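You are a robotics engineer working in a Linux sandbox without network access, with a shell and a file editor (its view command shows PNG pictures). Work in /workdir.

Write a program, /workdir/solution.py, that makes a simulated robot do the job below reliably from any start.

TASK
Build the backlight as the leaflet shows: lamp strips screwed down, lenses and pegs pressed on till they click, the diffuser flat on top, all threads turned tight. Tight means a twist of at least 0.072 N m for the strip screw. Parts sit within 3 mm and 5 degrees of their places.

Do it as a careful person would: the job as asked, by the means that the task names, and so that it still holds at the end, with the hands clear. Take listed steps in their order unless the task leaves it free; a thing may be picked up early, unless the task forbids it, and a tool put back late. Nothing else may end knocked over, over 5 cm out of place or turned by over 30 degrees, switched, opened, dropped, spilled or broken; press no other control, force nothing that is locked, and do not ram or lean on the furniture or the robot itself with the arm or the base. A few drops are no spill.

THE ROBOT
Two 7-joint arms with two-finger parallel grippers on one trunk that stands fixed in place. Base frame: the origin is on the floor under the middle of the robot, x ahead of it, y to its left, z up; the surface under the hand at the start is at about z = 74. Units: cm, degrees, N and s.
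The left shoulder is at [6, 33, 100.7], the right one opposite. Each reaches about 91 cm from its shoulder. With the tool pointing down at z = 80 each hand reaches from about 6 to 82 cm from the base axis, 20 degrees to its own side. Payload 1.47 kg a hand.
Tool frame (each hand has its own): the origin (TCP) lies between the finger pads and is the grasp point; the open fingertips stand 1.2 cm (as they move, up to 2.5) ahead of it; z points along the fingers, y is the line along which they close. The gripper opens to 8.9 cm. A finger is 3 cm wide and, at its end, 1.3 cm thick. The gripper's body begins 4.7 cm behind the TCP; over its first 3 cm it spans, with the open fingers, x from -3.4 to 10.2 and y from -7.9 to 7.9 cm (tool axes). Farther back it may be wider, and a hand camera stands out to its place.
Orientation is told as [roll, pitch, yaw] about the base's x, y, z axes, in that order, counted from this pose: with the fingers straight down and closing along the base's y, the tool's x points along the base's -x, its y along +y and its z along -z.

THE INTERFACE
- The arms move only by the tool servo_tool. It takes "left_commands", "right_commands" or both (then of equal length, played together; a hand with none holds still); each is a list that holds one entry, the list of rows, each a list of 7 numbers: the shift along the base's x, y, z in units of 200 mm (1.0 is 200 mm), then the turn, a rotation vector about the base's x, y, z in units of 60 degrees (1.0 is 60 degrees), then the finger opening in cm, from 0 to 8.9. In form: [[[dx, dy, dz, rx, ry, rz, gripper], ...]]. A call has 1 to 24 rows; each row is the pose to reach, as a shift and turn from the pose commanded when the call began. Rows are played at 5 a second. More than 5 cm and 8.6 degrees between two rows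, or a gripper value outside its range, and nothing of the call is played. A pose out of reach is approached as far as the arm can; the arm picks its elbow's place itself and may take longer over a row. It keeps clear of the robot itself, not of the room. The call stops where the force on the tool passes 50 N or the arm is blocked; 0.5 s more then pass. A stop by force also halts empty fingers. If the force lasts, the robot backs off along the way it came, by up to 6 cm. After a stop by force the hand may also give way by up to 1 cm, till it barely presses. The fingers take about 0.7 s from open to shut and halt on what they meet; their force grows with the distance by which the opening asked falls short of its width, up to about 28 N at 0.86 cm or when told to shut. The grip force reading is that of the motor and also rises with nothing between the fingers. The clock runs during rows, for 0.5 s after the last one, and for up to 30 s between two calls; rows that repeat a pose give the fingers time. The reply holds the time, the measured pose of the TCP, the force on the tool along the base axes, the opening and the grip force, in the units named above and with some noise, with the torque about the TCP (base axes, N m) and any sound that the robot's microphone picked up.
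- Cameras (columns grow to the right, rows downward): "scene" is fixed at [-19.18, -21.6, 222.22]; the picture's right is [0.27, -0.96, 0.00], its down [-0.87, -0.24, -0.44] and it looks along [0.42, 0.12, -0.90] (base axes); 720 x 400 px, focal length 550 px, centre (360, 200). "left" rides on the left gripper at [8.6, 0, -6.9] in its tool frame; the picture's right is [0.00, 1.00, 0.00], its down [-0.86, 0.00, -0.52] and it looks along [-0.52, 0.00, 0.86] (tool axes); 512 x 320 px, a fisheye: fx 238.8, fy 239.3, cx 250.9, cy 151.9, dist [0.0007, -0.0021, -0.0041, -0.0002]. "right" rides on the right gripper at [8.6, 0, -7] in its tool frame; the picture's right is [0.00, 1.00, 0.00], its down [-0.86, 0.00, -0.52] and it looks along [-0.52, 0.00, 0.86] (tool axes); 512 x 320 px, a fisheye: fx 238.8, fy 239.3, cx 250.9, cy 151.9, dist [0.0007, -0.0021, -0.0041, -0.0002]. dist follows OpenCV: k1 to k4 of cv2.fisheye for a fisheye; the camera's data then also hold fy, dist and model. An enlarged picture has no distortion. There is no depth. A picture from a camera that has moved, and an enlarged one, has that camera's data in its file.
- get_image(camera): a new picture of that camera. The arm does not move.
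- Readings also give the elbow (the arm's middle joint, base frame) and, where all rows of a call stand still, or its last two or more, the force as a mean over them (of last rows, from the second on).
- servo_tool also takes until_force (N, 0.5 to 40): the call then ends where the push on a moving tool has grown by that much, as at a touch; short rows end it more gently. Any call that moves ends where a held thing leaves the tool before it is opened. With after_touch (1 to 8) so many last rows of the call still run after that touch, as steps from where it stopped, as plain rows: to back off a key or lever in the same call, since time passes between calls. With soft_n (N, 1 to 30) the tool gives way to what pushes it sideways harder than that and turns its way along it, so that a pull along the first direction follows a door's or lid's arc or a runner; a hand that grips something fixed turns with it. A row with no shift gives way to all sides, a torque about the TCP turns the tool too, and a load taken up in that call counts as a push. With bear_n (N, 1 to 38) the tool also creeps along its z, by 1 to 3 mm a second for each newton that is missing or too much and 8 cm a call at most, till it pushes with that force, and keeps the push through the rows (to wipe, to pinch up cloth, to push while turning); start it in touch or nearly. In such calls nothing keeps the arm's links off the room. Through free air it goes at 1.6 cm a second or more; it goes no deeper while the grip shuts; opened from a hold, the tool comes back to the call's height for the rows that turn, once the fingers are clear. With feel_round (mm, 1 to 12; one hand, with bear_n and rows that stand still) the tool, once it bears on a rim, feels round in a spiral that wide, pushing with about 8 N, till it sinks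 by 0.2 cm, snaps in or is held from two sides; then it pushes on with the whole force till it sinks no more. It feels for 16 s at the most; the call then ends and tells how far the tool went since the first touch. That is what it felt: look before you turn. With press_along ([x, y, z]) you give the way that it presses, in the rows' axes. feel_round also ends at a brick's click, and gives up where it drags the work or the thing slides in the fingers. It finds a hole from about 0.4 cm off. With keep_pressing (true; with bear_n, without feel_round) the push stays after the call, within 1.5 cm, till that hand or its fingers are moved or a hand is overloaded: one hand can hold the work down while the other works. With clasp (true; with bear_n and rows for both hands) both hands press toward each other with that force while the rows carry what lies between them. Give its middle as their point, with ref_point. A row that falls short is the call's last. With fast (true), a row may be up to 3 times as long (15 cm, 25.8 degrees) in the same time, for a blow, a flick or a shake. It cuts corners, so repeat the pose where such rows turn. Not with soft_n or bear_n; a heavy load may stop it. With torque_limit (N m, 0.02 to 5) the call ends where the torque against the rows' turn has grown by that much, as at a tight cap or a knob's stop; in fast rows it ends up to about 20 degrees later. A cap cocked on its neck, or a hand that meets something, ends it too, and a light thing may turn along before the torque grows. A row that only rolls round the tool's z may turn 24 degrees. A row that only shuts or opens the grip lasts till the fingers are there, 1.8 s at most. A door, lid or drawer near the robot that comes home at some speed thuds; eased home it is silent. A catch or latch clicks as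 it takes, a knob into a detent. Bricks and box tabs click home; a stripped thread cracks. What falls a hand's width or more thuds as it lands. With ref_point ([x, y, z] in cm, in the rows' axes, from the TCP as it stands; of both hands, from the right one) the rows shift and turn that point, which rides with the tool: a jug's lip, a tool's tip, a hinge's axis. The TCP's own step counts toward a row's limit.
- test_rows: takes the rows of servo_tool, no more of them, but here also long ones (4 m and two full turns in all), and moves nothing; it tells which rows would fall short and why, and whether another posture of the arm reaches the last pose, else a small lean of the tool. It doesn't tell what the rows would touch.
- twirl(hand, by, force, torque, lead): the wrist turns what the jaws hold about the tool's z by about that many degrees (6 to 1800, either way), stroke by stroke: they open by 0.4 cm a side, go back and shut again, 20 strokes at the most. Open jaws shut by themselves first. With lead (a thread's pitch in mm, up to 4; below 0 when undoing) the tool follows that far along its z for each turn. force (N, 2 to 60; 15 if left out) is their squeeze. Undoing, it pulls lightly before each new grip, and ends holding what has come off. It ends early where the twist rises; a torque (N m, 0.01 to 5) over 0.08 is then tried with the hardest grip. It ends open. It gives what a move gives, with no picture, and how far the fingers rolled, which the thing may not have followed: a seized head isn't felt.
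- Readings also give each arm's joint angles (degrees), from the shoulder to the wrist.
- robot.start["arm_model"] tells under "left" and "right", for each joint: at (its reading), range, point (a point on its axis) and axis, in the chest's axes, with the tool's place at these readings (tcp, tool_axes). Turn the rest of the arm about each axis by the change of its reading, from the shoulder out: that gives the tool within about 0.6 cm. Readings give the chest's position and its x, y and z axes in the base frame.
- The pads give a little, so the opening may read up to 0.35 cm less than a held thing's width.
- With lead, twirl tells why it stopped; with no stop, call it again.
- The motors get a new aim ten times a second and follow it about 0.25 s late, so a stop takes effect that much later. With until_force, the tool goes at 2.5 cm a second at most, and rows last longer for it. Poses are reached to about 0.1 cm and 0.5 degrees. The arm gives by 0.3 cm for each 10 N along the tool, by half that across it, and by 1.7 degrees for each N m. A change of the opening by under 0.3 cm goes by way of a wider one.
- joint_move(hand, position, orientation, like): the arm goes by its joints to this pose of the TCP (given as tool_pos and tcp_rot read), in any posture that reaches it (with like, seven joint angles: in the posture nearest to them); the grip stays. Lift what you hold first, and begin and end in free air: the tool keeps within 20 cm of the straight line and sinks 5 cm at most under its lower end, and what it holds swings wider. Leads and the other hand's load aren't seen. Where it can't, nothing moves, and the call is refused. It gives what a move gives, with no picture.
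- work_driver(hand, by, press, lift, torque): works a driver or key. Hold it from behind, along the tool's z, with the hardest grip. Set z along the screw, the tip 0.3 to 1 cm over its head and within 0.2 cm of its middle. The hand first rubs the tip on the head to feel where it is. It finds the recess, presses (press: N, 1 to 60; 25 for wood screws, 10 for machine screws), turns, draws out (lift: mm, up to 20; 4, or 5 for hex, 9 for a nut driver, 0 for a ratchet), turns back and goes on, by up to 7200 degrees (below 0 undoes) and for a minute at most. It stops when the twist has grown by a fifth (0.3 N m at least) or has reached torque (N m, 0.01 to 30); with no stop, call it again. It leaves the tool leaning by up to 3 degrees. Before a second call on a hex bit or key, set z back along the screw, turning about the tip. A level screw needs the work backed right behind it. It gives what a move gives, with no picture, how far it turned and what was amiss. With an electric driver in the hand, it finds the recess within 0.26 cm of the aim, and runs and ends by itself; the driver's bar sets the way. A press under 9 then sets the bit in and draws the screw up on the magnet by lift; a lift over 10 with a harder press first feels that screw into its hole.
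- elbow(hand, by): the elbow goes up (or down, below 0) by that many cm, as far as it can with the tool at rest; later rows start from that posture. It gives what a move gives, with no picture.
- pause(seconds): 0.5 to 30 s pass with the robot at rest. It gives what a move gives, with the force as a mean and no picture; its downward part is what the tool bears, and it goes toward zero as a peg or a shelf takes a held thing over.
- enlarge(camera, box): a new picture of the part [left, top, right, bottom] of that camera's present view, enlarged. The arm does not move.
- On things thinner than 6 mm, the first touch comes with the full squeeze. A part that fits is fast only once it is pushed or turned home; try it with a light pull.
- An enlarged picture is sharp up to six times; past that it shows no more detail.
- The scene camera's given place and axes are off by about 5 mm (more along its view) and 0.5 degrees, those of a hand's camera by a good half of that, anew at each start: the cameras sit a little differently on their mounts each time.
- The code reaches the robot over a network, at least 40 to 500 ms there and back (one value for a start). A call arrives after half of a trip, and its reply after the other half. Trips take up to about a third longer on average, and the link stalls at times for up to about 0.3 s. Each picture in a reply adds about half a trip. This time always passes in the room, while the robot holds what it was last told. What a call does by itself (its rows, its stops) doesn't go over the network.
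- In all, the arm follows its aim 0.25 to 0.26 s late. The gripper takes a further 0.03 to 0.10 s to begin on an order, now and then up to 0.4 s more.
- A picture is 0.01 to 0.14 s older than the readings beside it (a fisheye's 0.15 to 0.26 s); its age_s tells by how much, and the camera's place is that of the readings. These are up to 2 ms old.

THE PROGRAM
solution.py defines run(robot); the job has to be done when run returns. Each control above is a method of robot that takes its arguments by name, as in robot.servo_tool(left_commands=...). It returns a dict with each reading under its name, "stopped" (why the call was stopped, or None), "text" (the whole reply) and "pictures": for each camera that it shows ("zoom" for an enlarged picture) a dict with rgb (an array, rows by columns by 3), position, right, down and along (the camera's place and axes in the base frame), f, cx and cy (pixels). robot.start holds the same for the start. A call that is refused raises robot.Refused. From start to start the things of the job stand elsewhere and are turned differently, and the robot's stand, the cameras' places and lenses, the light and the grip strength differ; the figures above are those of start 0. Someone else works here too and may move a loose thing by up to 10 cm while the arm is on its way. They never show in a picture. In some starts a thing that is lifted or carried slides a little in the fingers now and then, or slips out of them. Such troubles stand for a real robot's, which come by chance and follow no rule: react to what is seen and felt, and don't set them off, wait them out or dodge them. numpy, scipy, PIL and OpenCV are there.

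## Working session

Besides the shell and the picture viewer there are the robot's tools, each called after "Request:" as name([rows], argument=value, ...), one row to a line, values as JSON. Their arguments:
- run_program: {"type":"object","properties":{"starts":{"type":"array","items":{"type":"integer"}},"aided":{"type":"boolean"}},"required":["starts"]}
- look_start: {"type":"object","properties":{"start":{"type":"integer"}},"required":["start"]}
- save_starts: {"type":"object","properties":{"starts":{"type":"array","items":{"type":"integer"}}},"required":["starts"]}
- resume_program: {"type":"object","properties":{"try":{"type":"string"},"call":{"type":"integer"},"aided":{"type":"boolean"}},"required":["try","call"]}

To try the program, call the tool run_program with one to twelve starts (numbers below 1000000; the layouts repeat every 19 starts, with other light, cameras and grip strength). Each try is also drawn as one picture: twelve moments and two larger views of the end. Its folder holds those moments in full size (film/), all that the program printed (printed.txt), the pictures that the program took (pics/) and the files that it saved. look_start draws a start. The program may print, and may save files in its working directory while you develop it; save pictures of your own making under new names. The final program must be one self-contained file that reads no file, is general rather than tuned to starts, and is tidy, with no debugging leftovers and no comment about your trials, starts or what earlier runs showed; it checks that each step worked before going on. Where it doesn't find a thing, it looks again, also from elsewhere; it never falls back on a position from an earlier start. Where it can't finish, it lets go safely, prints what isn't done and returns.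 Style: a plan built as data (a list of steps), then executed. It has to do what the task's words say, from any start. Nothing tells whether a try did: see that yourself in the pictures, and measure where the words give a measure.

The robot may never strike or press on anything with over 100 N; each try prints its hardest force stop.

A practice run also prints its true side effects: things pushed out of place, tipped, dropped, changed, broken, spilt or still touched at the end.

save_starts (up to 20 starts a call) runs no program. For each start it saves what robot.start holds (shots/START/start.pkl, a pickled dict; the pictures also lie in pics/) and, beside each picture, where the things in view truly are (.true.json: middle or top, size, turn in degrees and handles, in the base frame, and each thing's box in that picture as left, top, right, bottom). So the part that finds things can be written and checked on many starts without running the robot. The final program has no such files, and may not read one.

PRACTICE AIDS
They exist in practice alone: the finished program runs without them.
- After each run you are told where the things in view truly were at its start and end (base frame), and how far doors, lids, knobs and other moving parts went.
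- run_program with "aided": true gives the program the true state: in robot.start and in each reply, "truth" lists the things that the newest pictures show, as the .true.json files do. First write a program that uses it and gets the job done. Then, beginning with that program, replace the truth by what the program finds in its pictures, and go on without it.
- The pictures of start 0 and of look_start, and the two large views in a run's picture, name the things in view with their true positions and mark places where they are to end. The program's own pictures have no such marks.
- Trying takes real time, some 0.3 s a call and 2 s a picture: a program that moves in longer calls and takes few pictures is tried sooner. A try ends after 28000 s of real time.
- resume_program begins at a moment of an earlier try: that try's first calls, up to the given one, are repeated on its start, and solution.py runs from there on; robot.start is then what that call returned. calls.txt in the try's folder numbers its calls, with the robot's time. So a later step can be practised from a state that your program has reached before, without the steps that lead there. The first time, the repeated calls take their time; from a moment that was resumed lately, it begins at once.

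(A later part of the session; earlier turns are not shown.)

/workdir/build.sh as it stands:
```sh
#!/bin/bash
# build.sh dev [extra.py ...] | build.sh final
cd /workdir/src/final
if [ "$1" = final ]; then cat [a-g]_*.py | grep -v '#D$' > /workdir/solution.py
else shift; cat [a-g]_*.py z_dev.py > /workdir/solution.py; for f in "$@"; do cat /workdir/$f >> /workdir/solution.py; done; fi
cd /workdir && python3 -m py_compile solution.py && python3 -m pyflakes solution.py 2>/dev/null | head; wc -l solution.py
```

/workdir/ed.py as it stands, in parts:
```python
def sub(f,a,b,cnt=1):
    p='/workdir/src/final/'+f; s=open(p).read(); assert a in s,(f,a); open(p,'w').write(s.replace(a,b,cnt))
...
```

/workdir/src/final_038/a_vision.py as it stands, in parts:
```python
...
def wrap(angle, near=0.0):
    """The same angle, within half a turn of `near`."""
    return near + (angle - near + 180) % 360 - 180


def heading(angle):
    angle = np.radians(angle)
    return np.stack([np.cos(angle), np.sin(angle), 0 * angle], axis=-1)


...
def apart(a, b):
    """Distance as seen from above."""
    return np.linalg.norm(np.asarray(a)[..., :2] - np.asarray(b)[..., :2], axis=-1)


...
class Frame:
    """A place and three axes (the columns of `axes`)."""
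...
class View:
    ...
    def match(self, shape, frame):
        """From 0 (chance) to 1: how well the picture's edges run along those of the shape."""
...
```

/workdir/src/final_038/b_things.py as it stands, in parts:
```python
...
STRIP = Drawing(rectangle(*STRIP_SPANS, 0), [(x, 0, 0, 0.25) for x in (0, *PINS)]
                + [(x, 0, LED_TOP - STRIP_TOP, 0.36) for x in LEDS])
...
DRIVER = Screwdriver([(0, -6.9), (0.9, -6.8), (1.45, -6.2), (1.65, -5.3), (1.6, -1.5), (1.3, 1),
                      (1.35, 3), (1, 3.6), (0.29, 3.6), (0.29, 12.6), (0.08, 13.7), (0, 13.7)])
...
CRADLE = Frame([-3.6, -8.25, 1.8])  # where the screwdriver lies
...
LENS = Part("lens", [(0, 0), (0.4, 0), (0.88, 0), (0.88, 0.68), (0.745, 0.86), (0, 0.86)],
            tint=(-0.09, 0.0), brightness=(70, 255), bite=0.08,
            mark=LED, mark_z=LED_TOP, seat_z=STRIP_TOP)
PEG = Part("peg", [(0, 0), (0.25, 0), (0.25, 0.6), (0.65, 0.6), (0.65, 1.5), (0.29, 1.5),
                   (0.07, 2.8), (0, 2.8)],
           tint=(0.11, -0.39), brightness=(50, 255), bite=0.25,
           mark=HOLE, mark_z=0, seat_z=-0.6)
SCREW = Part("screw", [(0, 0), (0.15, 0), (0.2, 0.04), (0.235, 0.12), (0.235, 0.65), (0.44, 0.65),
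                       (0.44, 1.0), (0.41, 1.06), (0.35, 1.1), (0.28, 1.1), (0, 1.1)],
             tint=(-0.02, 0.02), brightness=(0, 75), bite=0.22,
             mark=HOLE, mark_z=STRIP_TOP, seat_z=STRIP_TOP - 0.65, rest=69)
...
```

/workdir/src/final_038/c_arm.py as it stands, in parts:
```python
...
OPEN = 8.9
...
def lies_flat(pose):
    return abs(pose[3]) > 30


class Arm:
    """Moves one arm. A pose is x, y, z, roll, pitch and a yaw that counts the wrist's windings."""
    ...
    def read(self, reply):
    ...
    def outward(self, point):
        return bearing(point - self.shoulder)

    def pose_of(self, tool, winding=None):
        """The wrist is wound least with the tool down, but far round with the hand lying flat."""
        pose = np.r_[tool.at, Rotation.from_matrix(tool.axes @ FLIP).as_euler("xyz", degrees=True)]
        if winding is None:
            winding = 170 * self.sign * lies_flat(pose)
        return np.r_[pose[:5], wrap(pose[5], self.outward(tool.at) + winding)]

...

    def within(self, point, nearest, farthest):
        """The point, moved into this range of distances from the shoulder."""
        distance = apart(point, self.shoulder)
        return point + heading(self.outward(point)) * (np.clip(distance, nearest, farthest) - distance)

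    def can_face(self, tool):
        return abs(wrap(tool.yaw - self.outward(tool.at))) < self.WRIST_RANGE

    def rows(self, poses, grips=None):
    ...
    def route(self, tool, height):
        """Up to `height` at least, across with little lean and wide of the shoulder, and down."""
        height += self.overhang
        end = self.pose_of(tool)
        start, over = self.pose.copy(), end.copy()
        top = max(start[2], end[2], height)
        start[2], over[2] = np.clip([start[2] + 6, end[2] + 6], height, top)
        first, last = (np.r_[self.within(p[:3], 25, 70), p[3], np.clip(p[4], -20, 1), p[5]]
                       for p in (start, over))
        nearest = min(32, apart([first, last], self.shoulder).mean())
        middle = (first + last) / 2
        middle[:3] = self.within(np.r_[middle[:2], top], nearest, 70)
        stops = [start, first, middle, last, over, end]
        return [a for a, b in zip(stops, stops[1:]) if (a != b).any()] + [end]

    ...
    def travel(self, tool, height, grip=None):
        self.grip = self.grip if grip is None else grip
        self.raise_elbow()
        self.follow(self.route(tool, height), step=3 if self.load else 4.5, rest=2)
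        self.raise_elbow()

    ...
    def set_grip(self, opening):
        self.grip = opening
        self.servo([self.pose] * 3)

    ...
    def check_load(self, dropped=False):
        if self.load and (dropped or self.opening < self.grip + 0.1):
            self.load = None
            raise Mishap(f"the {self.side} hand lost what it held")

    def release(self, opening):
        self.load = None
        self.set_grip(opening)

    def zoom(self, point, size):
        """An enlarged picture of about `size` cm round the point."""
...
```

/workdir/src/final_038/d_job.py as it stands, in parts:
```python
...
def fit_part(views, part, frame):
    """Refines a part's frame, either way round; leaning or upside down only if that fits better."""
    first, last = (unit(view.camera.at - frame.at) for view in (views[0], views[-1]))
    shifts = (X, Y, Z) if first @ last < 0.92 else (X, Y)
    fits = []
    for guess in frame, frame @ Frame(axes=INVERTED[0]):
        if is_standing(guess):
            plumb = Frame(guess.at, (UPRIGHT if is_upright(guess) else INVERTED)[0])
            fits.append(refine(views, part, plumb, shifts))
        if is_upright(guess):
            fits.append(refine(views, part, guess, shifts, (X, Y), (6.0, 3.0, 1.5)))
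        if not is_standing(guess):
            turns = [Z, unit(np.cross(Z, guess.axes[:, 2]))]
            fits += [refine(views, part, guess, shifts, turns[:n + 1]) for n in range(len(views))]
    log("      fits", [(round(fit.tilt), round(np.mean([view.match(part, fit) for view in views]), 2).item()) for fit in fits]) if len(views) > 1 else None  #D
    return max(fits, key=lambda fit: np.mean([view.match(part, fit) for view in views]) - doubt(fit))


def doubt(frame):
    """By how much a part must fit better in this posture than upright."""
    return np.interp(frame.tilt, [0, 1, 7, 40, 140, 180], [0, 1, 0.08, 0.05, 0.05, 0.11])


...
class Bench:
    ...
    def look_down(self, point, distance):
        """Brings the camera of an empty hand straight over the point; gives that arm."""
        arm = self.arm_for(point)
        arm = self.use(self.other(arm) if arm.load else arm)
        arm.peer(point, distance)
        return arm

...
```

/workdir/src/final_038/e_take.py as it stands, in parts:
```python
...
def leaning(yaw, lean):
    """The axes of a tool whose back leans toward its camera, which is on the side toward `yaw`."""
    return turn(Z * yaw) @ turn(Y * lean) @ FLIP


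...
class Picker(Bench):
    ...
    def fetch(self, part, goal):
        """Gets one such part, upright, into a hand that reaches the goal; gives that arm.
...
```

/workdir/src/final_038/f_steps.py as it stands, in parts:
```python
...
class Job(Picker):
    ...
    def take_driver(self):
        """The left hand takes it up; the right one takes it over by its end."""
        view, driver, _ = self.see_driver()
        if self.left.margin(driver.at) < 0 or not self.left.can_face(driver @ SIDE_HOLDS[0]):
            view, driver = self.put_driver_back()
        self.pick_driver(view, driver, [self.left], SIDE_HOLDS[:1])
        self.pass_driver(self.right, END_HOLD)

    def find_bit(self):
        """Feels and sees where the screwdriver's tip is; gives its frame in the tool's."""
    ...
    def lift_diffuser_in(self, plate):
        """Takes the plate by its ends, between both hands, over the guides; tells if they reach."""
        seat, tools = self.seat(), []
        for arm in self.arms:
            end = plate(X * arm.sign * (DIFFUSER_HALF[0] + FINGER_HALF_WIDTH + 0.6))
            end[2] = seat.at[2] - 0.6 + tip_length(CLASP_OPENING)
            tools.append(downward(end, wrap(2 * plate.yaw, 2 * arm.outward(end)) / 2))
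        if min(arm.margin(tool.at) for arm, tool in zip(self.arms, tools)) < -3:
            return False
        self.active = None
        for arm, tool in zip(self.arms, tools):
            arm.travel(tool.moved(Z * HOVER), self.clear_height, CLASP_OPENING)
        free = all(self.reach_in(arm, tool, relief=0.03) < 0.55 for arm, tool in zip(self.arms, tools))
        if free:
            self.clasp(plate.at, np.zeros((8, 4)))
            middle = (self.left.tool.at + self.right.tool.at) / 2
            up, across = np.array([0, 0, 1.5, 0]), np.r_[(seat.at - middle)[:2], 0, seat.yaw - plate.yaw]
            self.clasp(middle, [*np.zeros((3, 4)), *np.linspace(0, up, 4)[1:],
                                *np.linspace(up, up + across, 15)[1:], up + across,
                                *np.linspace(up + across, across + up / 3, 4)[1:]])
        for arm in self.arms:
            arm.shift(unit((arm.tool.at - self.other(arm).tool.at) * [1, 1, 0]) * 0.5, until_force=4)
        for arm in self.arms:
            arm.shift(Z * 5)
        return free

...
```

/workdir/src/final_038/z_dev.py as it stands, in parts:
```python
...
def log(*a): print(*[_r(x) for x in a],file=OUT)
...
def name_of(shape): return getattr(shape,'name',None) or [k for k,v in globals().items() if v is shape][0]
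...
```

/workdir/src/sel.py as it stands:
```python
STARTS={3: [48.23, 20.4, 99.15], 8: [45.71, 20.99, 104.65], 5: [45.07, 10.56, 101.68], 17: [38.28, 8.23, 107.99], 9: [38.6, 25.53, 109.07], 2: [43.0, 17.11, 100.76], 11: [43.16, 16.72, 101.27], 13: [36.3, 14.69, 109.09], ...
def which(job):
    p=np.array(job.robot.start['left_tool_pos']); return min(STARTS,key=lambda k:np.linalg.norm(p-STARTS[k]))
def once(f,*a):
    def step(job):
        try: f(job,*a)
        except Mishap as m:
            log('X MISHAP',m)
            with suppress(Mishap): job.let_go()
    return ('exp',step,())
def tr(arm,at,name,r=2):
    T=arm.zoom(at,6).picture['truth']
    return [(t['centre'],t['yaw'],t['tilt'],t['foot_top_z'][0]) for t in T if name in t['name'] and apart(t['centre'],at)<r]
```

```bash
cd /workdir && cat src/t12.py; python3 - <<'E'
exec(open('ed.py').read())
sub('d_job.py','''    return max(fits, key=lambda fit: np.mean([view.match(part, fit) for view in views]) - doubt(fit))
''','''
    def merit(fit):
        plain = len(views) > 1 and fit.tilt > 170 and part is not PEG  # this shows from the side
        return np.mean([view.match(part, fit) for view in views]) - doubt(fit) * (not plain)

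    return max(fits, key=merit)
''')
sub('c_arm.py','''        return abs(wrap(tool.yaw - self.outward(tool.at))) < self.WRIST_RANGE
''','''        winding = wrap(tool.yaw - self.outward(tool.at))
        return abs(winding) < self.WRIST_RANGE and not lies_flat(self.pose_of(tool))
''')
sub('c_arm.py','''        first, last = (np.r_[self.within''','''        start[:3] -= heading(self.outward(start[:3])) * max(0, 3 - self.slack(self.tool))
        first, last = (np.r_[self.within''')
sub('c_arm.py','''    def within(self''','''    def slack(self, tool):
        """How much farther out the wrist could go."""
        return 71 - apart(tool(Z * -20), self.shoulder)

    def within(self''')
sub('f_steps.py','zip(self.arms, tools)) < -3:','zip(self.arms, tools)) < 1:')
E
```

```text
def dev_tight(job,arm,hole): pass
def put(job,part,tag):
    log('X held',tr(job.active,(job.active.tool@job.active.held).at,part.name,2),(job.active.tool@job.active.held).at)
    job.set_down(job.active); log('X',tag,tr(job.active,job.sightings[-1].frame.at,part.name,5))
def invert(job):
    global grasps_of
    orig=grasps_of
    def fake(part,frame):
        g=[x for x in orig(part,frame@Frame(axes=INVERTED[0])) if x.purpose=='hand over']
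        for x in g: x.purpose='fit'
        return g
    grasps_of=fake
    try: a=job.fetch(LENS,job.pan([-8,0,0]))
    finally: grasps_of=orig
    a.held=a.held@Frame(axes=INVERTED[0]); job.hand_over(a); put(job,LENS,'inverted')
def dev_filter(job,plan):
    k=which(job)
    if k in (1,6):
        job.wanted.update({STRIP:1,SCREW:0,PEG:0,LENS:4})
        return [plan[0],plan[1],once(invert),plan[10],once(invert),plan[16],once(invert),plan[12]]
    return plan
```

```bash
cd /workdir && cat > src/drops.py <<'E'
def force_drops(job,counts,p,seed):
    rng=np.random.default_rng(seed); fo=Arm.follow
    def follow(s,stops,**o):
        P=np.array([s.pose,*stops]); d=np.r_[0,np.cumsum(np.linalg.norm(np.diff(P[:,:3],axis=0),axis=1)+1e-6)]
        if counts.get(s.load,0)>0 and d[-1]>8 and 'until_force' not in o and rng.uniform()<p:
            counts[s.load]-=1; x=rng.uniform()*d[-1]; n=np.searchsorted(d,x)
            at=np.array([np.interp(x,d,c) for c in P.T]); fo(s,list(P[1:n])+[at],**o)
            load,g=s.load,s.grip; s.release(min(OPEN,s.opening+1.5)); s.set_grip(g); s.load=load
            log('X DROPPED',name_of(load),s.side,s.pose)
            s.check_load(True)
        return fo(s,stops,**o)
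    Arm.follow=follow
E
cat > src/t16.py <<'E'
def invert(job,part):
    global grasps_of
    a=job.fetch(part,job.pan([-8,0,0]))
    a.travel(Frame(job.pan([-8,0,6]),leaning(a.outward(job.pan.at),0)),job.clear_height)
def drive(job):
    if job.right.load is not DRIVER: job.take_driver()
    job.find_bit()
def driver_truth(job):
    at=job.mat(CRADLE.at); v=job.look_down(at,37).zoom(at,40); log('X driver pic',v.picture['id'],job.cradle.at,job.cradle.yaw)
def dev_filter(job,plan):
    k=which(job)
    job.wanted.update({STRIP:0,SCREW:0,PEG:0,LENS:0})
    if k in (0,1,2,3,4,5):
        job.wanted[STRIP]=2; force_drops(job,{STRIP:4},0.6,k)
        return plan[:3]
    force_drops(job,{DRIVER:3},0.4,k)
    return [plan[0]]+[('drive',drive,()),plan[9]]*2+[once(driver_truth)]
E
./build.sh dev src/sel.py src/drops.py src/t16.py
```

```text
2108 solution.py
```

Request:
run_program(starts=[0,1,2,3,4,5,6,7,8,9,10,11], aided=true)

```text
start 0: the program ran to its end; ended at 342 s after 180 calls; force stops 0; side effects: none; picture: runs/039_start0/film.png
truly, at the start (base frame, cm): backlight pan middle [37.3, -11.0, 76.0], turned -90.0 degrees; diffuser plate middle [38.9, -43.9, 77.1], turned 172.0 degrees; lamp strip middle [39.8, 30.7, 76.1], turned 0.0 degrees; lamp strip middle [39.8, 27.3, 76.1], turned 0.0 degrees; strip screw middle [28.8, 34.3, 74.5], turned -133.0 degrees; strip screw middle [26.6, 12.7, 74.9], turned 28.0 degrees; lamp lens middle [49.5, 34.4, 74.4], turned 59.0 degrees; lamp lens middle [23.0, -7.0, 74.4], turned -157.0 degrees; lamp lens middle [43.4, 34.0, 74.4], turned -55.0 degrees; lamp lens middle [45.9, 9.3, 74.4], turned -82.0 degrees; lamp lens middle [31.5, 23.8, 74.8], turned 164.0 degrees; lamp lens middle [22.7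, 0.4, 74.4], turned 117.0 degrees; lamp lens middle [22.4, 18.4, 74.4], turned -49.0 degrees; lamp lens middle [54.0, -2.3, 74.4], turned 121.0 degrees; support peg middle [58.5, 6.6, 75.4], turned -50.0 degrees; support peg middle [56.8, 29.6, 75.4], turned 64.0 degrees
truly, at the end (base frame, cm): backlight pan middle [37.3, -11.0, 76.0], turned -90.0 degrees; diffuser plate middle [38.9, -43.9, 77.1], turned 172.0 degrees; lamp strip middle [41.8, -10.9, 75.4], turned -90.0 degrees; lamp strip middle [32.8, -10.9, 75.4], turned -90.0 degrees; strip screw middle [28.8, 34.3, 74.5], turned -133.0 degrees; strip screw middle [26.6, 12.7, 74.9], turned 28.0 degrees; lamp lens middle [49.5, 34.4, 74.4], turned 59.0 degrees; lamp lens middle [23.0, -7.0, 74.4], turned -157.0 degrees; lamp lens middle [43.4, 34.0, 74.4], turned -55.0 degrees; lamp lens middle [45.9, 9.3, 74.4], turned -82.0 degrees; lamp lens middle [31.5, 23.8, 74.8], turned 164.0 degrees; lamp lens middle [22.7, 0.4, 74.4], turned 117.0 degrees; lamp lens middle [22.4, 18.4, 74.4], turned -49.0 degrees; lamp lens middle [54.0, -2.3, 74.4], turned 121.0 degrees; support peg middle [58.5, 6.6, 75.4], turned -50.0 degrees; support peg middle [56.8, 29.6, 75.4], turned 64.0 degrees
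lay a lamp strip on its pins: the strip is off its pins
lay a lamp strip on its pins: the left hand lost what it held
lay a lamp strip on its pins: the left hand lost what it held

start 1: the program ran to its end; ended at 463 s after 229 calls; force stops 0; side effects: none; picture: runs/039_start1/film.png
truly, at the start (base frame, cm): backlight pan middle [39.3, -5.4, 76.0], turned -92.0 degrees; diffuser plate middle [42.7, -38.1, 77.1], turned -177.0 degrees; lamp strip middle [44.8, 35.7, 76.1], turned 0.0 degrees; lamp strip middle [44.8, 32.3, 76.1], turned 0.0 degrees; strip screw middle [56.2, 0.3, 74.5], turned -38.0 degrees; lamp lens middle [42.9, 28.9, 74.8], turned 131.0 degrees; lamp lens middle [57.9, 6.5, 74.4], turned 131.0 degrees; lamp lens middle [50.9, 41.0, 74.4], turned -19.0 degrees; lamp lens middle [56.9, 11.2, 74.4], turned -135.0 degrees; lamp lens middle [61.8, 30.5, 74.4], turned -32.0 degrees; lamp lens middle [27.5, 34.0, 74.4], turned -130.0 degrees; lamp lens middle [62.8, 26.0, 74.4], turned -67.0 degrees; lamp lens middle [57.8, 39.6, 74.4], turned 11.0 degrees; support peg middle [46.3, 41.0, 75.4], turned -58.0 degrees; support peg middle [32.0, 39.7, 75.4], turned 138.0 degrees; support peg middle [42.4, 24.2, 75.8], turned 96.0 degrees
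truly, at the end (base frame, cm): backlight pan middle [39.5, -5.5, 76.0], turned -91.0 degrees; diffuser plate middle [42.7, -38.1, 77.1], turned -177.0 degrees; lamp strip middle [43.2, -5.5, 75.7], turned 89.0 degrees; lamp strip middle [44.8, 32.1, 76.1], turned 0.0 degrees; strip screw middle [65.7, 12.2, 74.9], turned 58.0 degrees; strip screw middle [56.2, 0.3, 74.5], turned -38.0 degrees; lamp lens middle [42.9, 28.9, 74.8], turned 131.0 degrees; lamp lens middle [57.9, 6.5, 74.4], turned 131.0 degrees; lamp lens middle [50.9, 41.0, 74.4], turned -19.0 degrees; lamp lens middle [56.9, 11.2, 74.4], turned -135.0 degrees; lamp lens middle [61.8, 30.5, 74.4], turned -32.0 degrees; lamp lens middle [27.5, 34.0, 74.4], turned -130.0 degrees; lamp lens middle [62.8, 26.0, 74.4], turned -67.0 degrees; lamp lens middle [57.8, 39.6, 74.4], turned 11.0 degrees; support peg middle [46.3, 41.0, 75.4], turned -58.0 degrees; support peg middle [32.0, 39.7, 75.4], turned 138.0 degrees
lay a lamp strip on its pins: the left hand lost what it held
lay a lamp strip on its pins: the left hand lost what it held
lay a lamp strip on its pins: the left hand lost what it held
lay a lamp strip on its pins: the strip is off its pins
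lay a lamp strip on its pins: it was moved while the hand came
lay a lamp strip on its pins: it was moved while the hand came
lay a lamp strip on its pins: the left hand lost what it held
lay a lamp strip on its pins: the strip is off its pins
Not done: lay a lamp strip on its pins
Not done: lay a lamp strip on its pins

start 2: the program ran to its end; ended at 407 s after 209 calls; force stops 0; side effects: none; picture: runs/039_start2/film.png
truly, at the start (base frame, cm): backlight pan middle [39.0, -15.4, 76.0], turned -95.0 degrees; diffuser plate middle [40.8, -48.0, 77.1], turned -180.0 degrees; lamp strip middle [39.8, 25.7, 76.1], turned 0.0 degrees; lamp strip middle [39.8, 22.3, 76.1], turned 0.0 degrees; strip screw middle [37.6, 12.1, 74.9], turned -92.0 degrees; lamp lens middle [34.6, 29.5, 74.4], turned 29.0 degrees; lamp lens middle [21.9, 2.2, 74.4], turned 93.0 degrees; lamp lens middle [56.7, 10.0, 74.4], turned 69.0 degrees; lamp lens middle [54.8, -6.3, 74.4], turned 103.0 degrees; lamp lens middle [23.2, -1.9, 74.4], turned -164.0 degrees; lamp lens middle [47.5, 31.0, 74.4], turned -47.0 degrees; lamp lens middle [48.0, 19.9, 74.8], turned -157.0 degrees; lamp lens middle [55.4, -19.2, 74.4], turned 132.0 degrees; support peg middle [57.5, 23.9, 75.4], turned -76.0 degrees; support peg middle [22.2, 21.9, 75.4], turned -60.0 degrees; support peg middle [57.8, 1.2, 75.4], turned -152.0 degrees
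truly, at the end (base frame, cm): backlight pan middle [39.0, -15.4, 76.0], turned -95.0 degrees; diffuser plate middle [40.8, -48.0, 77.1], turned -180.0 degrees; lamp strip middle [39.8, 1.2, 78.5], turned -14.0 degrees; lamp strip middle [43.5, -15.8, 75.4], turned -95.0 degrees; lamp lens middle [34.6, 29.5, 74.4], turned 29.0 degrees; lamp lens middle [21.9, 2.2, 74.4], turned 93.0 degrees; lamp lens middle [56.8, 10.0, 74.4], turned 69.0 degrees; lamp lens middle [54.8, -6.3, 74.4], turned 103.0 degrees; lamp lens middle [23.2, -1.9, 74.4], turned -164.0 degrees; lamp lens middle [47.5, 31.0, 74.4], turned -47.0 degrees; lamp lens middle [48.1, 19.9, 74.8], turned -157.0 degrees; lamp lens middle [55.4, -19.2, 74.4], turned 132.0 degrees; support peg middle [57.5, 23.9, 75.4], turned -76.0 degrees; support peg middle [22.2, 21.9, 75.4], turned -60.0 degrees; support peg middle [57.8, 1.2, 75.4], turned -152.0 degrees; support peg middle [57.8, 14.6, 74.6], turned 64.0 degrees
lay a lamp strip on its pins: the left hand lost what it held
lay a lamp strip on its pins: it was moved while the hand came
lay a lamp strip on its pins: the right hand lost what it held
lay a lamp strip on its pins: it is not where it was seen
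lay a lamp strip on its pins: it is not where it was seen
lay a lamp strip on its pins: the fingers did not shut on the thing as they should
lay a lamp strip on its pins: it is not where it was seen
lay a lamp strip on its pins: it is not where it was seen
lay a lamp strip on its pins: it is not where it was seen
Not done: lay a lamp strip on its pins

start 3: the program ran to its end; ended at 498 s after 249 calls; force stops 0; side effects: none; picture: runs/039_start3/film.png
truly, at the start (base frame, cm): backlight pan middle [42.4, -9.8, 76.0], turned -89.0 degrees; diffuser plate middle [45.8, -43.0, 77.1], turned -180.0 degrees; lamp strip middle [44.8, 30.7, 76.1], turned 0.0 degrees; lamp strip middle [44.8, 27.3, 76.1], turned 0.0 degrees; strip screw middle [44.0, 19.2, 74.9], turned 173.0 degrees; lamp lens middle [47.8, 33.9, 74.4], turned -156.0 degrees; lamp lens middle [27.8, 31.7, 74.4], turned -126.0 degrees; lamp lens middle [27.7, 13.8, 74.4], turned 124.0 degrees; lamp lens middle [32.3, 22.3, 74.8], turned 16.0 degrees; lamp lens middle [27.6, -8.5, 74.4], turned -159.0 degrees; lamp lens middle [40.7, 24.8, 74.8], turned -90.0 degrees; lamp lens middle [62.1, 18.6, 74.4], turned 152.0 degrees; lamp lens middle [31.4, 12.3, 74.8], turned 172.0 degrees; support peg middle [65.9, 22.1, 75.0], turned 143.0 degrees; support peg middle [59.7, 13.0, 75.8], turned -18.0 degrees; support peg middle [60.0, -6.7, 75.4], turned 149.0 degrees
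truly, at the end (base frame, cm): backlight pan middle [42.5, -9.8, 76.0], turned -89.0 degrees; diffuser plate middle [45.8, -43.0, 77.1], turned -180.0 degrees; lamp strip middle [43.2, 9.0, 77.4], turned -6.0 degrees; lamp strip middle [47.0, -9.8, 75.4], turned -89.0 degrees; strip screw middle [43.9, 18.9, 74.9], turned 174.0 degrees; strip screw middle [58.1, 2.3, 74.5], turned -5.0 degrees; lamp lens middle [47.8, 33.9, 74.4], turned -156.0 degrees; lamp lens middle [27.8, 31.7, 74.4], turned -126.0 degrees; lamp lens middle [27.7, 13.8, 74.4], turned 124.0 degrees; lamp lens middle [32.3, 22.3, 74.8], turned 16.0 degrees; lamp lens middle [27.6, -8.5, 74.4], turned -159.0 degrees; lamp lens middle [40.7, 24.8, 74.8], turned -90.0 degrees; lamp lens middle [62.1, 18.6, 74.4], turned 152.0 degrees; lamp lens middle [31.9, 13.6, 74.8], turned 169.0 degrees; support peg middle [65.9, 22.1, 75.0], turned 143.0 degrees; support peg middle [59.9, 11.0, 75.0], turned 28.0 degrees
lay a lamp strip on its pins: the left hand lost what it held
lay a lamp strip on its pins: the left hand lost what it held
lay a lamp strip on its pins: the fingers did not shut on the thing as they should
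lay a lamp strip on its pins: it was moved while the hand came
lay a lamp strip on its pins: the left hand lost what it held
lay a lamp strip on its pins: the fingers did not shut on the thing as they should
lay a lamp strip on its pins: it was moved while the hand came
lay a lamp strip on its pins: the fingers did not shut on the thing as they should
lay a lamp strip on its pins: it is not where it was seen
Not done: lay a lamp strip on its pins

start 4: the program ran to its end; ended at 480 s after 222 calls; force stops 0; side effects: none; picture: runs/039_start4/film.png
truly, at the start (base frame, cm): backlight pan middle [42.3, -6.0, 76.0], turned -90.0 degrees; diffuser plate middle [45.0, -39.0, 77.1], turned -180.0 degrees; lamp strip middle [44.8, 35.7, 76.1], turned 0.0 degrees; lamp strip middle [44.8, 32.3, 76.1], turned 0.0 degrees; lamp lens middle [57.6, 30.3, 74.8], turned 156.0 degrees; lamp lens middle [27.9, 3.4, 74.4], turned 29.0 degrees; lamp lens middle [43.6, 23.0, 74.8], turned 2.0 degrees; lamp lens middle [35.8, 27.7, 74.8], turned 19.0 degrees; lamp lens middle [59.5, 5.4, 74.4], turned -29.0 degrees; lamp lens middle [43.8, 27.1, 74.8], turned 162.0 degrees; lamp lens middle [40.3, 23.5, 74.8], turned 90.0 degrees; lamp lens middle [41.2, 40.8, 74.4], turned -108.0 degrees; support peg middle [60.0, 15.4, 76.2], turned -9.0 degrees; support peg middle [62.8, 29.3, 75.4], turned 51.0 degrees; support peg middle [30.4, 16.8, 75.8], turned 127.0 degrees; support peg middle [56.9, 9.4, 75.4], turned 91.0 degrees
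truly, at the end (base frame, cm): backlight pan middle [42.3, -6.0, 76.0], turned -90.0 degrees; diffuser plate middle [45.0, -39.0, 77.1], turned -180.0 degrees; lamp strip middle [37.8, -6.0, 75.4], turned -90.0 degrees; lamp strip middle [46.8, -6.0, 75.4], turned -90.0 degrees; lamp lens middle [57.6, 30.3, 74.8], turned 156.0 degrees; lamp lens middle [27.9, 3.4, 74.4], turned 29.0 degrees; lamp lens middle [43.6, 23.0, 74.8], turned 2.0 degrees; lamp lens middle [35.8, 27.7, 74.8], turned 19.0 degrees; lamp lens middle [59.5, 5.4, 74.4], turned -29.0 degrees; lamp lens middle [43.8, 27.1, 74.8], turned 162.0 degrees; lamp lens middle [40.3, 23.5, 74.8], turned 90.0 degrees; lamp lens middle [41.2, 40.8, 74.4], turned -108.0 degrees; support peg middle [60.0, 15.4, 76.2], turned -9.0 degrees; support peg middle [62.8, 29.3, 75.4], turned 51.0 degrees; support peg middle [30.4, 16.8, 75.8], turned 127.0 degrees; support peg middle [56.9, 9.4, 75.4], turned 91.0 degrees
lay a lamp strip on its pins: the left hand lost what it held
lay a lamp strip on its pins: the left hand lost what it held
lay a lamp strip on its pins: the left hand lost what it held
lay a lamp strip on its pins: the left hand lost what it held

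start 5: the program ran to its end; ended at 674 s after 296 calls; force stops 0; side effects: none; picture: runs/039_start5/film.png
truly, at the start (base frame, cm): backlight pan middle [39.3, -22.5, 76.0], turned -90.0 degrees; diffuser plate middle [44.5, -53.7, 77.1], turned -179.0 degrees; lamp strip middle [44.8, 20.7, 76.1], turned 0.0 degrees; lamp strip middle [44.8, 17.3, 76.1], turned 0.0 degrees; lamp lens middle [62.4, 20.0, 74.4], turned 0.0 degrees; lamp lens middle [49.9, 15.2, 74.8], turned -132.0 degrees; lamp lens middle [27.3, 8.8, 74.4], turned 93.0 degrees; lamp lens middle [41.5, 24.3, 74.4], turned -133.0 degrees; lamp lens middle [57.5, -7.3, 74.4], turned -148.0 degrees; lamp lens middle [61.8, 10.2, 74.4], turned 74.0 degrees; lamp lens middle [58.1, -16.3, 74.4], turned 66.0 degrees; lamp lens middle [37.8, 8.2, 74.8], turned -134.0 degrees; support peg middle [67.1, 9.1, 75.8], turned 52.0 degrees; support peg middle [35.2, 25.0, 75.4], turned 72.0 degrees; support peg middle [43.0, 11.7, 75.8], turned -133.0 degrees; support peg middle [55.3, -20.0, 75.4], turned -81.0 degrees
truly, at the end (base frame, cm): backlight pan middle [39.4, -22.4, 76.0], turned -90.0 degrees; diffuser plate middle [44.5, -53.7, 77.1], turned -179.0 degrees; lamp strip middle [43.9, -22.4, 75.4], turned -89.0 degrees; lamp strip middle [34.9, -22.5, 75.4], turned -89.0 degrees; strip screw middle [66.4, 3.0, 74.9], turned -160.0 degrees; strip screw middle [54.1, -25.4, 74.5], turned -170.0 degrees; lamp lens middle [62.4, 20.0, 74.4], turned 0.0 degrees; lamp lens middle [49.9, 15.2, 74.8], turned -132.0 degrees; lamp lens middle [27.3, 8.8, 74.4], turned 93.0 degrees; lamp lens middle [41.5, 24.3, 74.4], turned -133.0 degrees; lamp lens middle [57.5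, -7.3, 74.4], turned -148.0 degrees; lamp lens middle [61.8, 10.2, 74.4], turned 74.0 degrees; lamp lens middle [58.1, -16.3, 74.4], turned 66.0 degrees; lamp lens middle [37.8, 8.2, 74.8], turned -134.0 degrees; support peg middle [67.1, 9.1, 75.8], turned 52.0 degrees; support peg middle [35.2, 25.0, 75.4], turned 72.0 degrees
lay a lamp strip on its pins: the right hand lost what it held
lay a lamp strip on its pins: the right hand lost what it held
lay a lamp strip on its pins: the right hand lost what it held
lay a lamp strip on its pins: the right arm fell short
lay a lamp strip on its pins: the right hand lost what it held
lay a lamp strip on its pins: the right hand lost what it held
lay a lamp strip on its pins: the right hand lost what it held
lay a lamp strip on its pins: the fingers did not shut on the thing as they should

start 6: the program ran to its end; ended at 503 s after 226 calls; force stops 0; side effects: none; picture: runs/039_start6/film.png
truly, at the start (base frame, cm): backlight pan middle [47.3, -16.0, 76.0], turned -90.0 degrees; diffuser plate middle [47.5, -48.5, 77.1], turned 174.0 degrees; lamp strip middle [49.8, 25.7, 76.1], turned 0.0 degrees; lamp strip middle [49.8, 22.3, 76.1], turned 0.0 degrees; lamp lens middle [68.5, 9.5, 74.4], turned 134.0 degrees; lamp lens middle [49.5, 13.6, 74.8], turned -73.0 degrees; lamp lens middle [61.9, 1.7, 74.4], turned -124.0 degrees; lamp lens middle [66.2, -6.9, 74.4], turned 35.0 degrees; lamp lens middle [42.0, 13.9, 74.8], turned 67.0 degrees; lamp lens middle [40.0, 29.6, 74.4], turned -72.0 degrees; lamp lens middle [32.9, 1.0, 74.4], turned 17.0 degrees; lamp lens middle [35.1, 18.9, 74.8], turned 91.0 degrees; support peg middle [32.2, -3.5, 75.4], turned -112.0 degrees; support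 peg middle [65.6, -14.1, 75.4], turned 124.0 degrees; support peg middle [66.5, 15.2, 75.4], turned 124.0 degrees; support peg middle [65.7, -27.7, 75.4], turned 0.0 degrees
truly, at the end (base frame, cm): backlight pan middle [47.3, -16.0, 76.0], turned -90.0 degrees; diffuser plate middle [47.5, -48.5, 77.1], turned 174.0 degrees; lamp strip middle [50.0, 26.1, 76.1], turned -1.0 degrees; lamp strip middle [50.0, 22.7, 76.1], turned -1.0 degrees; strip screw middle [64.5, -2.8, 74.5], turned -153.0 degrees; lamp lens middle [68.5, 9.5, 74.4], turned 134.0 degrees; lamp lens middle [49.6, 14.1, 74.8], turned -73.0 degrees; lamp lens middle [61.9, 1.7, 74.4], turned -124.0 degrees; lamp lens middle [66.2, -6.9, 74.4], turned 35.0 degrees; lamp lens middle [42.1, 14.4, 74.8], turned 67.0 degrees; lamp lens middle [40.0, 29.6, 74.4], turned -72.0 degrees; lamp lens middle [32.9, 1.0, 74.4], turned 17.0 degrees; lamp lens middle [35.2, 19.5, 74.8], turned 91.0 degrees; support peg middle [32.2, -3.5, 75.4], turned -112.0 degrees; support peg middle [65.6, -14.1, 75.4], turned 124.0 degrees; support peg middle [67.3, 15.5, 74.6], turned 126.0 degrees
drive: the right hand lost what it held
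drive: the right hand lost what it held
put the screwdriver back: the right hand lost what it held

start 7: the program ran to its end; ended at 550 s after 235 calls; force stops 0; side effects: none; picture: runs/039_start7/film.png
truly, at the start (base frame, cm): backlight pan middle [42.1, -14.8, 76.0], turned -90.0 degrees; diffuser plate middle [42.3, -48.8, 77.1], turned 169.0 degrees; lamp strip middle [44.8, 25.7, 76.1], turned 0.0 degrees; lamp strip middle [44.8, 22.3, 76.1], turned 0.0 degrees; lamp lens middle [27.1, 24.0, 74.4], turned -79.0 degrees; lamp lens middle [60.1, -1.7, 74.4], turned -90.0 degrees; lamp lens middle [27.3, 8.0, 74.4], turned 72.0 degrees; lamp lens middle [51.2, 30.7, 74.4], turned 159.0 degrees; lamp lens middle [31.1, 10.4, 74.8], turned -92.0 degrees; lamp lens middle [33.5, 29.5, 74.4], turned 32.0 degrees; lamp lens middle [60.6, -21.7, 74.4], turned -64.0 degrees; lamp lens middle [60.9, -7.8, 74.4], turned 42.0 degrees; support peg middle [32.3, 16.6, 75.8], turned 71.0 degrees; support peg middle [27.2, -10.1, 75.4], turned -7.0 degrees; support peg middle [39.6, 17.8, 75.8], turned -112.0 degrees; support peg middle [27.1, -5.4, 75.4], turned 157.0 degrees
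truly, at the end (base frame, cm): backlight pan middle [42.1, -14.8, 76.0], turned -90.0 degrees; diffuser plate middle [42.3, -48.8, 77.1], turned 169.0 degrees; lamp strip middle [44.8, 25.8, 76.1], turned 0.0 degrees; lamp strip middle [44.8, 22.4, 76.1], turned 0.0 degrees; strip screw middle [63.3, 14.5, 74.5], turned 21.0 degrees; lamp lens middle [27.1, 24.0, 74.4], turned -79.0 degrees; lamp lens middle [60.1, -1.7, 74.4], turned -90.0 degrees; lamp lens middle [27.3, 8.0, 74.4], turned 72.0 degrees; lamp lens middle [51.2, 30.7, 74.4], turned 159.0 degrees; lamp lens middle [31.1, 10.4, 74.8], turned -93.0 degrees; lamp lens middle [33.5, 29.5, 74.4], turned 32.0 degrees; lamp lens middle [60.6, -21.7, 74.4], turned -64.0 degrees; lamp lens middle [60.9, -7.8, 74.4], turned 42.0 degrees; support peg middle [31.3, 18.9, 75.0], turned 18.0 degrees; support peg middle [27.2, -10.1, 75.4], turned -7.0 degrees; support peg middle [39.3, 19.4, 75.0], turned 179.0 degrees
put the screwdriver back: the left hand lost what it held
drive: the left hand lost what it held
drive: the hands met
drive: the left hand lost what it held

start 8: the program ran to its end; ended at 561 s after 260 calls; force stops 0; side effects: none; picture: runs/039_start8/film.png
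truly, at the start (base frame, cm): backlight pan middle [37.3, -21.0, 76.0], turned -90.0 degrees; diffuser plate middle [39.6, -51.9, 77.1], turned -180.0 degrees; lamp strip middle [39.8, 20.7, 76.1], turned 0.0 degrees; lamp strip middle [39.8, 17.3, 76.1], turned 0.0 degrees; strip screw middle [24.6, 24.4, 74.5], turned -72.0 degrees; lamp lens middle [26.5, 3.2, 74.8], turned -118.0 degrees; lamp lens middle [30.4, 15.3, 74.8], turned 103.0 degrees; lamp lens middle [40.9, 8.8, 74.8], turned 66.0 degrees; lamp lens middle [56.4, -4.6, 74.4], turned -144.0 degrees; lamp lens middle [30.6, 27.3, 74.4], turned 143.0 degrees; lamp lens middle [57.7, 17.2, 74.4], turned -17.0 degrees; lamp lens middle [53.6, -28.8, 74.4], turned 26.0 degrees; lamp lens middle [51.7, -3.4, 74.4], turned -48.0 degrees; support peg middle [23.0, -5.5, 75.4], turned 63.0 degrees; support peg middle [56.2, -11.4, 75.4], turned -95.0 degrees; support peg middle [43.4, 24.5, 75.4], turned -18.0 degrees
truly, at the end (base frame, cm): backlight pan middle [37.3, -21.0, 76.0], turned -90.0 degrees; diffuser plate middle [39.6, -51.9, 77.1], turned -180.0 degrees; lamp strip middle [39.8, 20.7, 76.1], turned 0.0 degrees; lamp strip middle [39.8, 17.3, 76.1], turned 0.0 degrees; strip screw middle [24.6, 24.4, 74.5], turned -72.0 degrees; lamp lens middle [26.5, 3.2, 74.8], turned -118.0 degrees; lamp lens middle [30.4, 15.3, 74.8], turned 103.0 degrees; lamp lens middle [40.9, 8.7, 74.8], turned 66.0 degrees; lamp lens middle [56.4, -4.6, 74.4], turned -144.0 degrees; lamp lens middle [30.6, 27.3, 74.4], turned 143.0 degrees; lamp lens middle [57.7, 17.2, 74.4], turned -17.0 degrees; lamp lens middle [53.6, -28.8, 74.4], turned 26.0 degrees; lamp lens middle [51.7, -3.4, 74.4], turned -48.0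 degrees; support peg middle [23.0, -5.5, 75.4], turned 63.0 degrees; support peg middle [56.2, -11.4, 75.4], turned -95.0 degrees; support peg middle [43.4, 24.5, 75.4], turned -18.0 degrees
drive: the left hand lost what it held
drive: the left hand lost what it held
drive: the right hand lost what it held

start 9: the program ran to its end; ended at 705 s after 323 calls; force stops 0; side effects: none; picture: runs/039_start9/film.png
truly, at the start (base frame, cm): backlight pan middle [46.4, -15.3, 76.0], turned -90.0 degrees; diffuser plate middle [46.9, -48.9, 77.1], turned 177.0 degrees; lamp strip middle [49.8, 25.7, 76.1], turned 0.0 degrees; lamp strip middle [49.8, 22.3, 76.1], turned 0.0 degrees; lamp lens middle [37.1, 11.0, 74.8], turned 107.0 degrees; lamp lens middle [62.7, -14.7, 74.4], turned -155.0 degrees; lamp lens middle [48.9, 19.9, 74.8], turned 110.0 degrees; lamp lens middle [39.9, 30.1, 74.4], turned 3.0 degrees; lamp lens middle [32.4, 0.0, 74.4], turned -23.0 degrees; lamp lens middle [32.2, 13.0, 74.4], turned -35.0 degrees; lamp lens middle [37.4, 20.1, 74.8], turned -18.0 degrees; lamp lens middle [50.1, 29.6, 74.4], turned 140.0 degrees; support peg middle [63.0, 6.9, 75.8], turned -18.0 degrees; support peg middle [58.4, 29.5, 75.4], turned 34.0 degrees; support peg middle [65.7, 5.7, 76.2], turned 89.0 degrees; support peg middle [61.1, -8.6, 75.4], turned 102.0 degrees
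truly, at the end (base frame, cm): backlight pan middle [46.4, -15.3, 76.0], turned -90.0 degrees; diffuser plate middle [46.9, -48.9, 77.1], turned 177.0 degrees; lamp strip middle [50.0, 26.1, 76.1], turned 0.0 degrees; lamp strip middle [49.9, 22.7, 76.1], turned -1.0 degrees; strip screw middle [50.5, 16.1, 74.9], turned 168.0 degrees; strip screw middle [64.2, -9.0, 74.5], turned -180.0 degrees; lamp lens middle [37.0, 11.7, 74.8], turned 106.0 degrees; lamp lens middle [62.7, -14.7, 74.4], turned -155.0 degrees; lamp lens middle [49.0, 20.4, 74.8], turned 109.0 degrees; lamp lens middle [39.9, 30.1, 74.4], turned 3.0 degrees; lamp lens middle [32.4, 0.0, 74.4], turned -23.0 degrees; lamp lens middle [32.2, 13.0, 74.4], turned -35.0 degrees; lamp lens middle [37.5, 20.8, 74.8], turned -20.0 degrees; lamp lens middle [50.1, 29.6, 74.4], turned 140.0 degrees; support peg middle [64.8, 6.9, 75.0], turned -140.0 degrees; support peg middle [58.4, 29.5, 75.4], turned 34.0 degrees
drive: the right hand lost what it held
drive: the left hand lost what it held
drive: the right hand lost what it held
drive: the screwdriver has slid in the fingers

start 10: the program ran to its end; ended at 443 s after 186 calls; force stops 0; side effects: none; picture: runs/039_start10/film.png
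truly, at the start (base frame, cm): backlight pan middle [38.2, -25.2, 76.0], turned -91.0 degrees; diffuser plate middle [42.4, -58.5, 77.1], turned 175.0 degrees; lamp strip middle [44.8, 15.7, 76.1], turned 0.0 degrees; lamp strip middle [44.8, 12.3, 76.1], turned 0.0 degrees; strip screw middle [43.2, 7.1, 74.9], turned -149.0 degrees; lamp lens middle [27.4, 15.1, 74.4], turned 75.0 degrees; lamp lens middle [57.6, 19.4, 74.4], turned 42.0 degrees; lamp lens middle [34.9, 21.1, 74.4], turned -131.0 degrees; lamp lens middle [61.6, -21.8, 74.4], turned -168.0 degrees; lamp lens middle [27.8, 11.2, 74.4], turned -21.0 degrees; lamp lens middle [53.4, 21.2, 74.4], turned 98.0 degrees; lamp lens middle [44.7, 20.1, 74.4], turned 172.0 degrees; lamp lens middle [61.9, -30.8, 74.4], turned 80.0 degrees; support peg middle [54.8, -15.1, 75.4], turned 143.0 degrees; support peg middle [62.3, 0.3, 74.6], turned 89.0 degrees; support peg middle [29.9, 20.8, 75.4], turned 44.0 degrees
truly, at the end (base frame, cm): backlight pan middle [38.2, -25.2, 76.0], turned -91.0 degrees; diffuser plate middle [42.4, -58.5, 77.1], turned 175.0 degrees; lamp strip middle [44.8, 15.8, 76.1], turned 0.0 degrees; lamp strip middle [44.8, 12.4, 76.1], turned 0.0 degrees; strip screw middle [43.2, 7.2, 74.9], turned -149.0 degrees; strip screw middle [64.9, 9.0, 75.3], turned -37.0 degrees; lamp lens middle [27.4, 15.1, 74.4], turned 75.0 degrees; lamp lens middle [57.6, 19.4, 74.4], turned 42.0 degrees; lamp lens middle [34.9, 21.1, 74.4], turned -131.0 degrees; lamp lens middle [61.6, -21.8, 74.4], turned -168.0 degrees; lamp lens middle [27.8, 11.2, 74.4], turned -21.0 degrees; lamp lens middle [53.4, 21.2, 74.4], turned 98.0 degrees; lamp lens middle [44.7, 20.1, 74.4], turned 172.0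 degrees; lamp lens middle [61.9, -30.8, 74.4], turned 80.0 degrees; support peg middle [54.8, -15.1, 75.4], turned 143.0 degrees; support peg middle [62.3, 0.3, 74.6], turned 89.0 degrees
drive: the right hand lost what it held
drive: the right hand lost what it held
drive: the left hand lost what it held
drive: the fingers met something
drive: the fingers met something
drive: the fingers met something
drive: the fingers met something
drive: the fingers met something
Not done: drive
Not done: put the screwdriver back
Not done: drive
Not done: put the screwdriver back
Not done: exp

start 11: the program ran to its end; ended at 523 s after 259 calls; force stops 0; side effects: none; picture: runs/039_start11/film.png
truly, at the start (base frame, cm): backlight pan middle [42.3, -26.0, 76.0], turned -90.0 degrees; diffuser plate middle [43.9, -58.7, 77.1], turned -175.0 degrees; lamp strip middle [44.8, 15.7, 76.1], turned 0.0 degrees; lamp strip middle [44.8, 12.3, 76.1], turned 0.0 degrees; strip screw middle [29.0, 0.2, 75.3], turned 65.0 degrees; lamp lens middle [58.9, -9.3, 74.4], turned 130.0 degrees; lamp lens middle [35.6, 20.1, 74.4], turned -150.0 degrees; lamp lens middle [62.5, 12.3, 74.4], turned 0.0 degrees; lamp lens middle [49.6, 20.4, 74.4], turned -8.0 degrees; lamp lens middle [62.0, -5.0, 74.4], turned -39.0 degrees; lamp lens middle [28.1, -13.3, 74.4], turned 103.0 degrees; lamp lens middle [31.8, 6.1, 74.8], turned -123.0 degrees; lamp lens middle [46.0, 3.5, 74.8], turned -50.0 degrees; support peg middle [28.1, -18.4, 75.4], turned 25.0 degrees; support peg middle [57.8, -1.0, 75.8], turned -50.0 degrees; support peg middle [65.0, 1.8, 75.7], turned 24.0 degrees
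truly, at the end (base frame, cm): backlight pan middle [42.3, -26.0, 76.0], turned -90.0 degrees; diffuser plate middle [43.9, -58.7, 77.1], turned -175.0 degrees; lamp strip middle [44.9, 15.8, 76.1], turned 0.0 degrees; lamp strip middle [44.9, 12.4, 76.1], turned 0.0 degrees; strip screw middle [28.4, 0.2, 74.4], turned -23.0 degrees; strip screw middle [61.5, 4.5, 74.5], turned -137.0 degrees; lamp lens middle [58.9, -9.3, 74.4], turned 130.0 degrees; lamp lens middle [35.6, 20.1, 74.4], turned -150.0 degrees; lamp lens middle [62.5, 12.3, 74.4], turned 0.0 degrees; lamp lens middle [49.6, 20.4, 74.4], turned -8.0 degrees; lamp lens middle [62.0, -5.0, 74.4], turned -39.0 degrees; lamp lens middle [28.1, -13.3, 74.4], turned 103.0 degrees; lamp lens middle [31.8, 6.3, 74.8], turned -123.0 degrees; lamp lens middle [46.0, 3.6, 74.8], turned -50.0 degrees; support peg middle [28.1, -18.4, 75.4], turned 25.0 degrees; support peg middle [57.8, -0.9, 75.8], turned -51.0 degrees
drive: the left hand lost what it held
drive: the right hand lost what it held
drive: the right hand lost what it held
```

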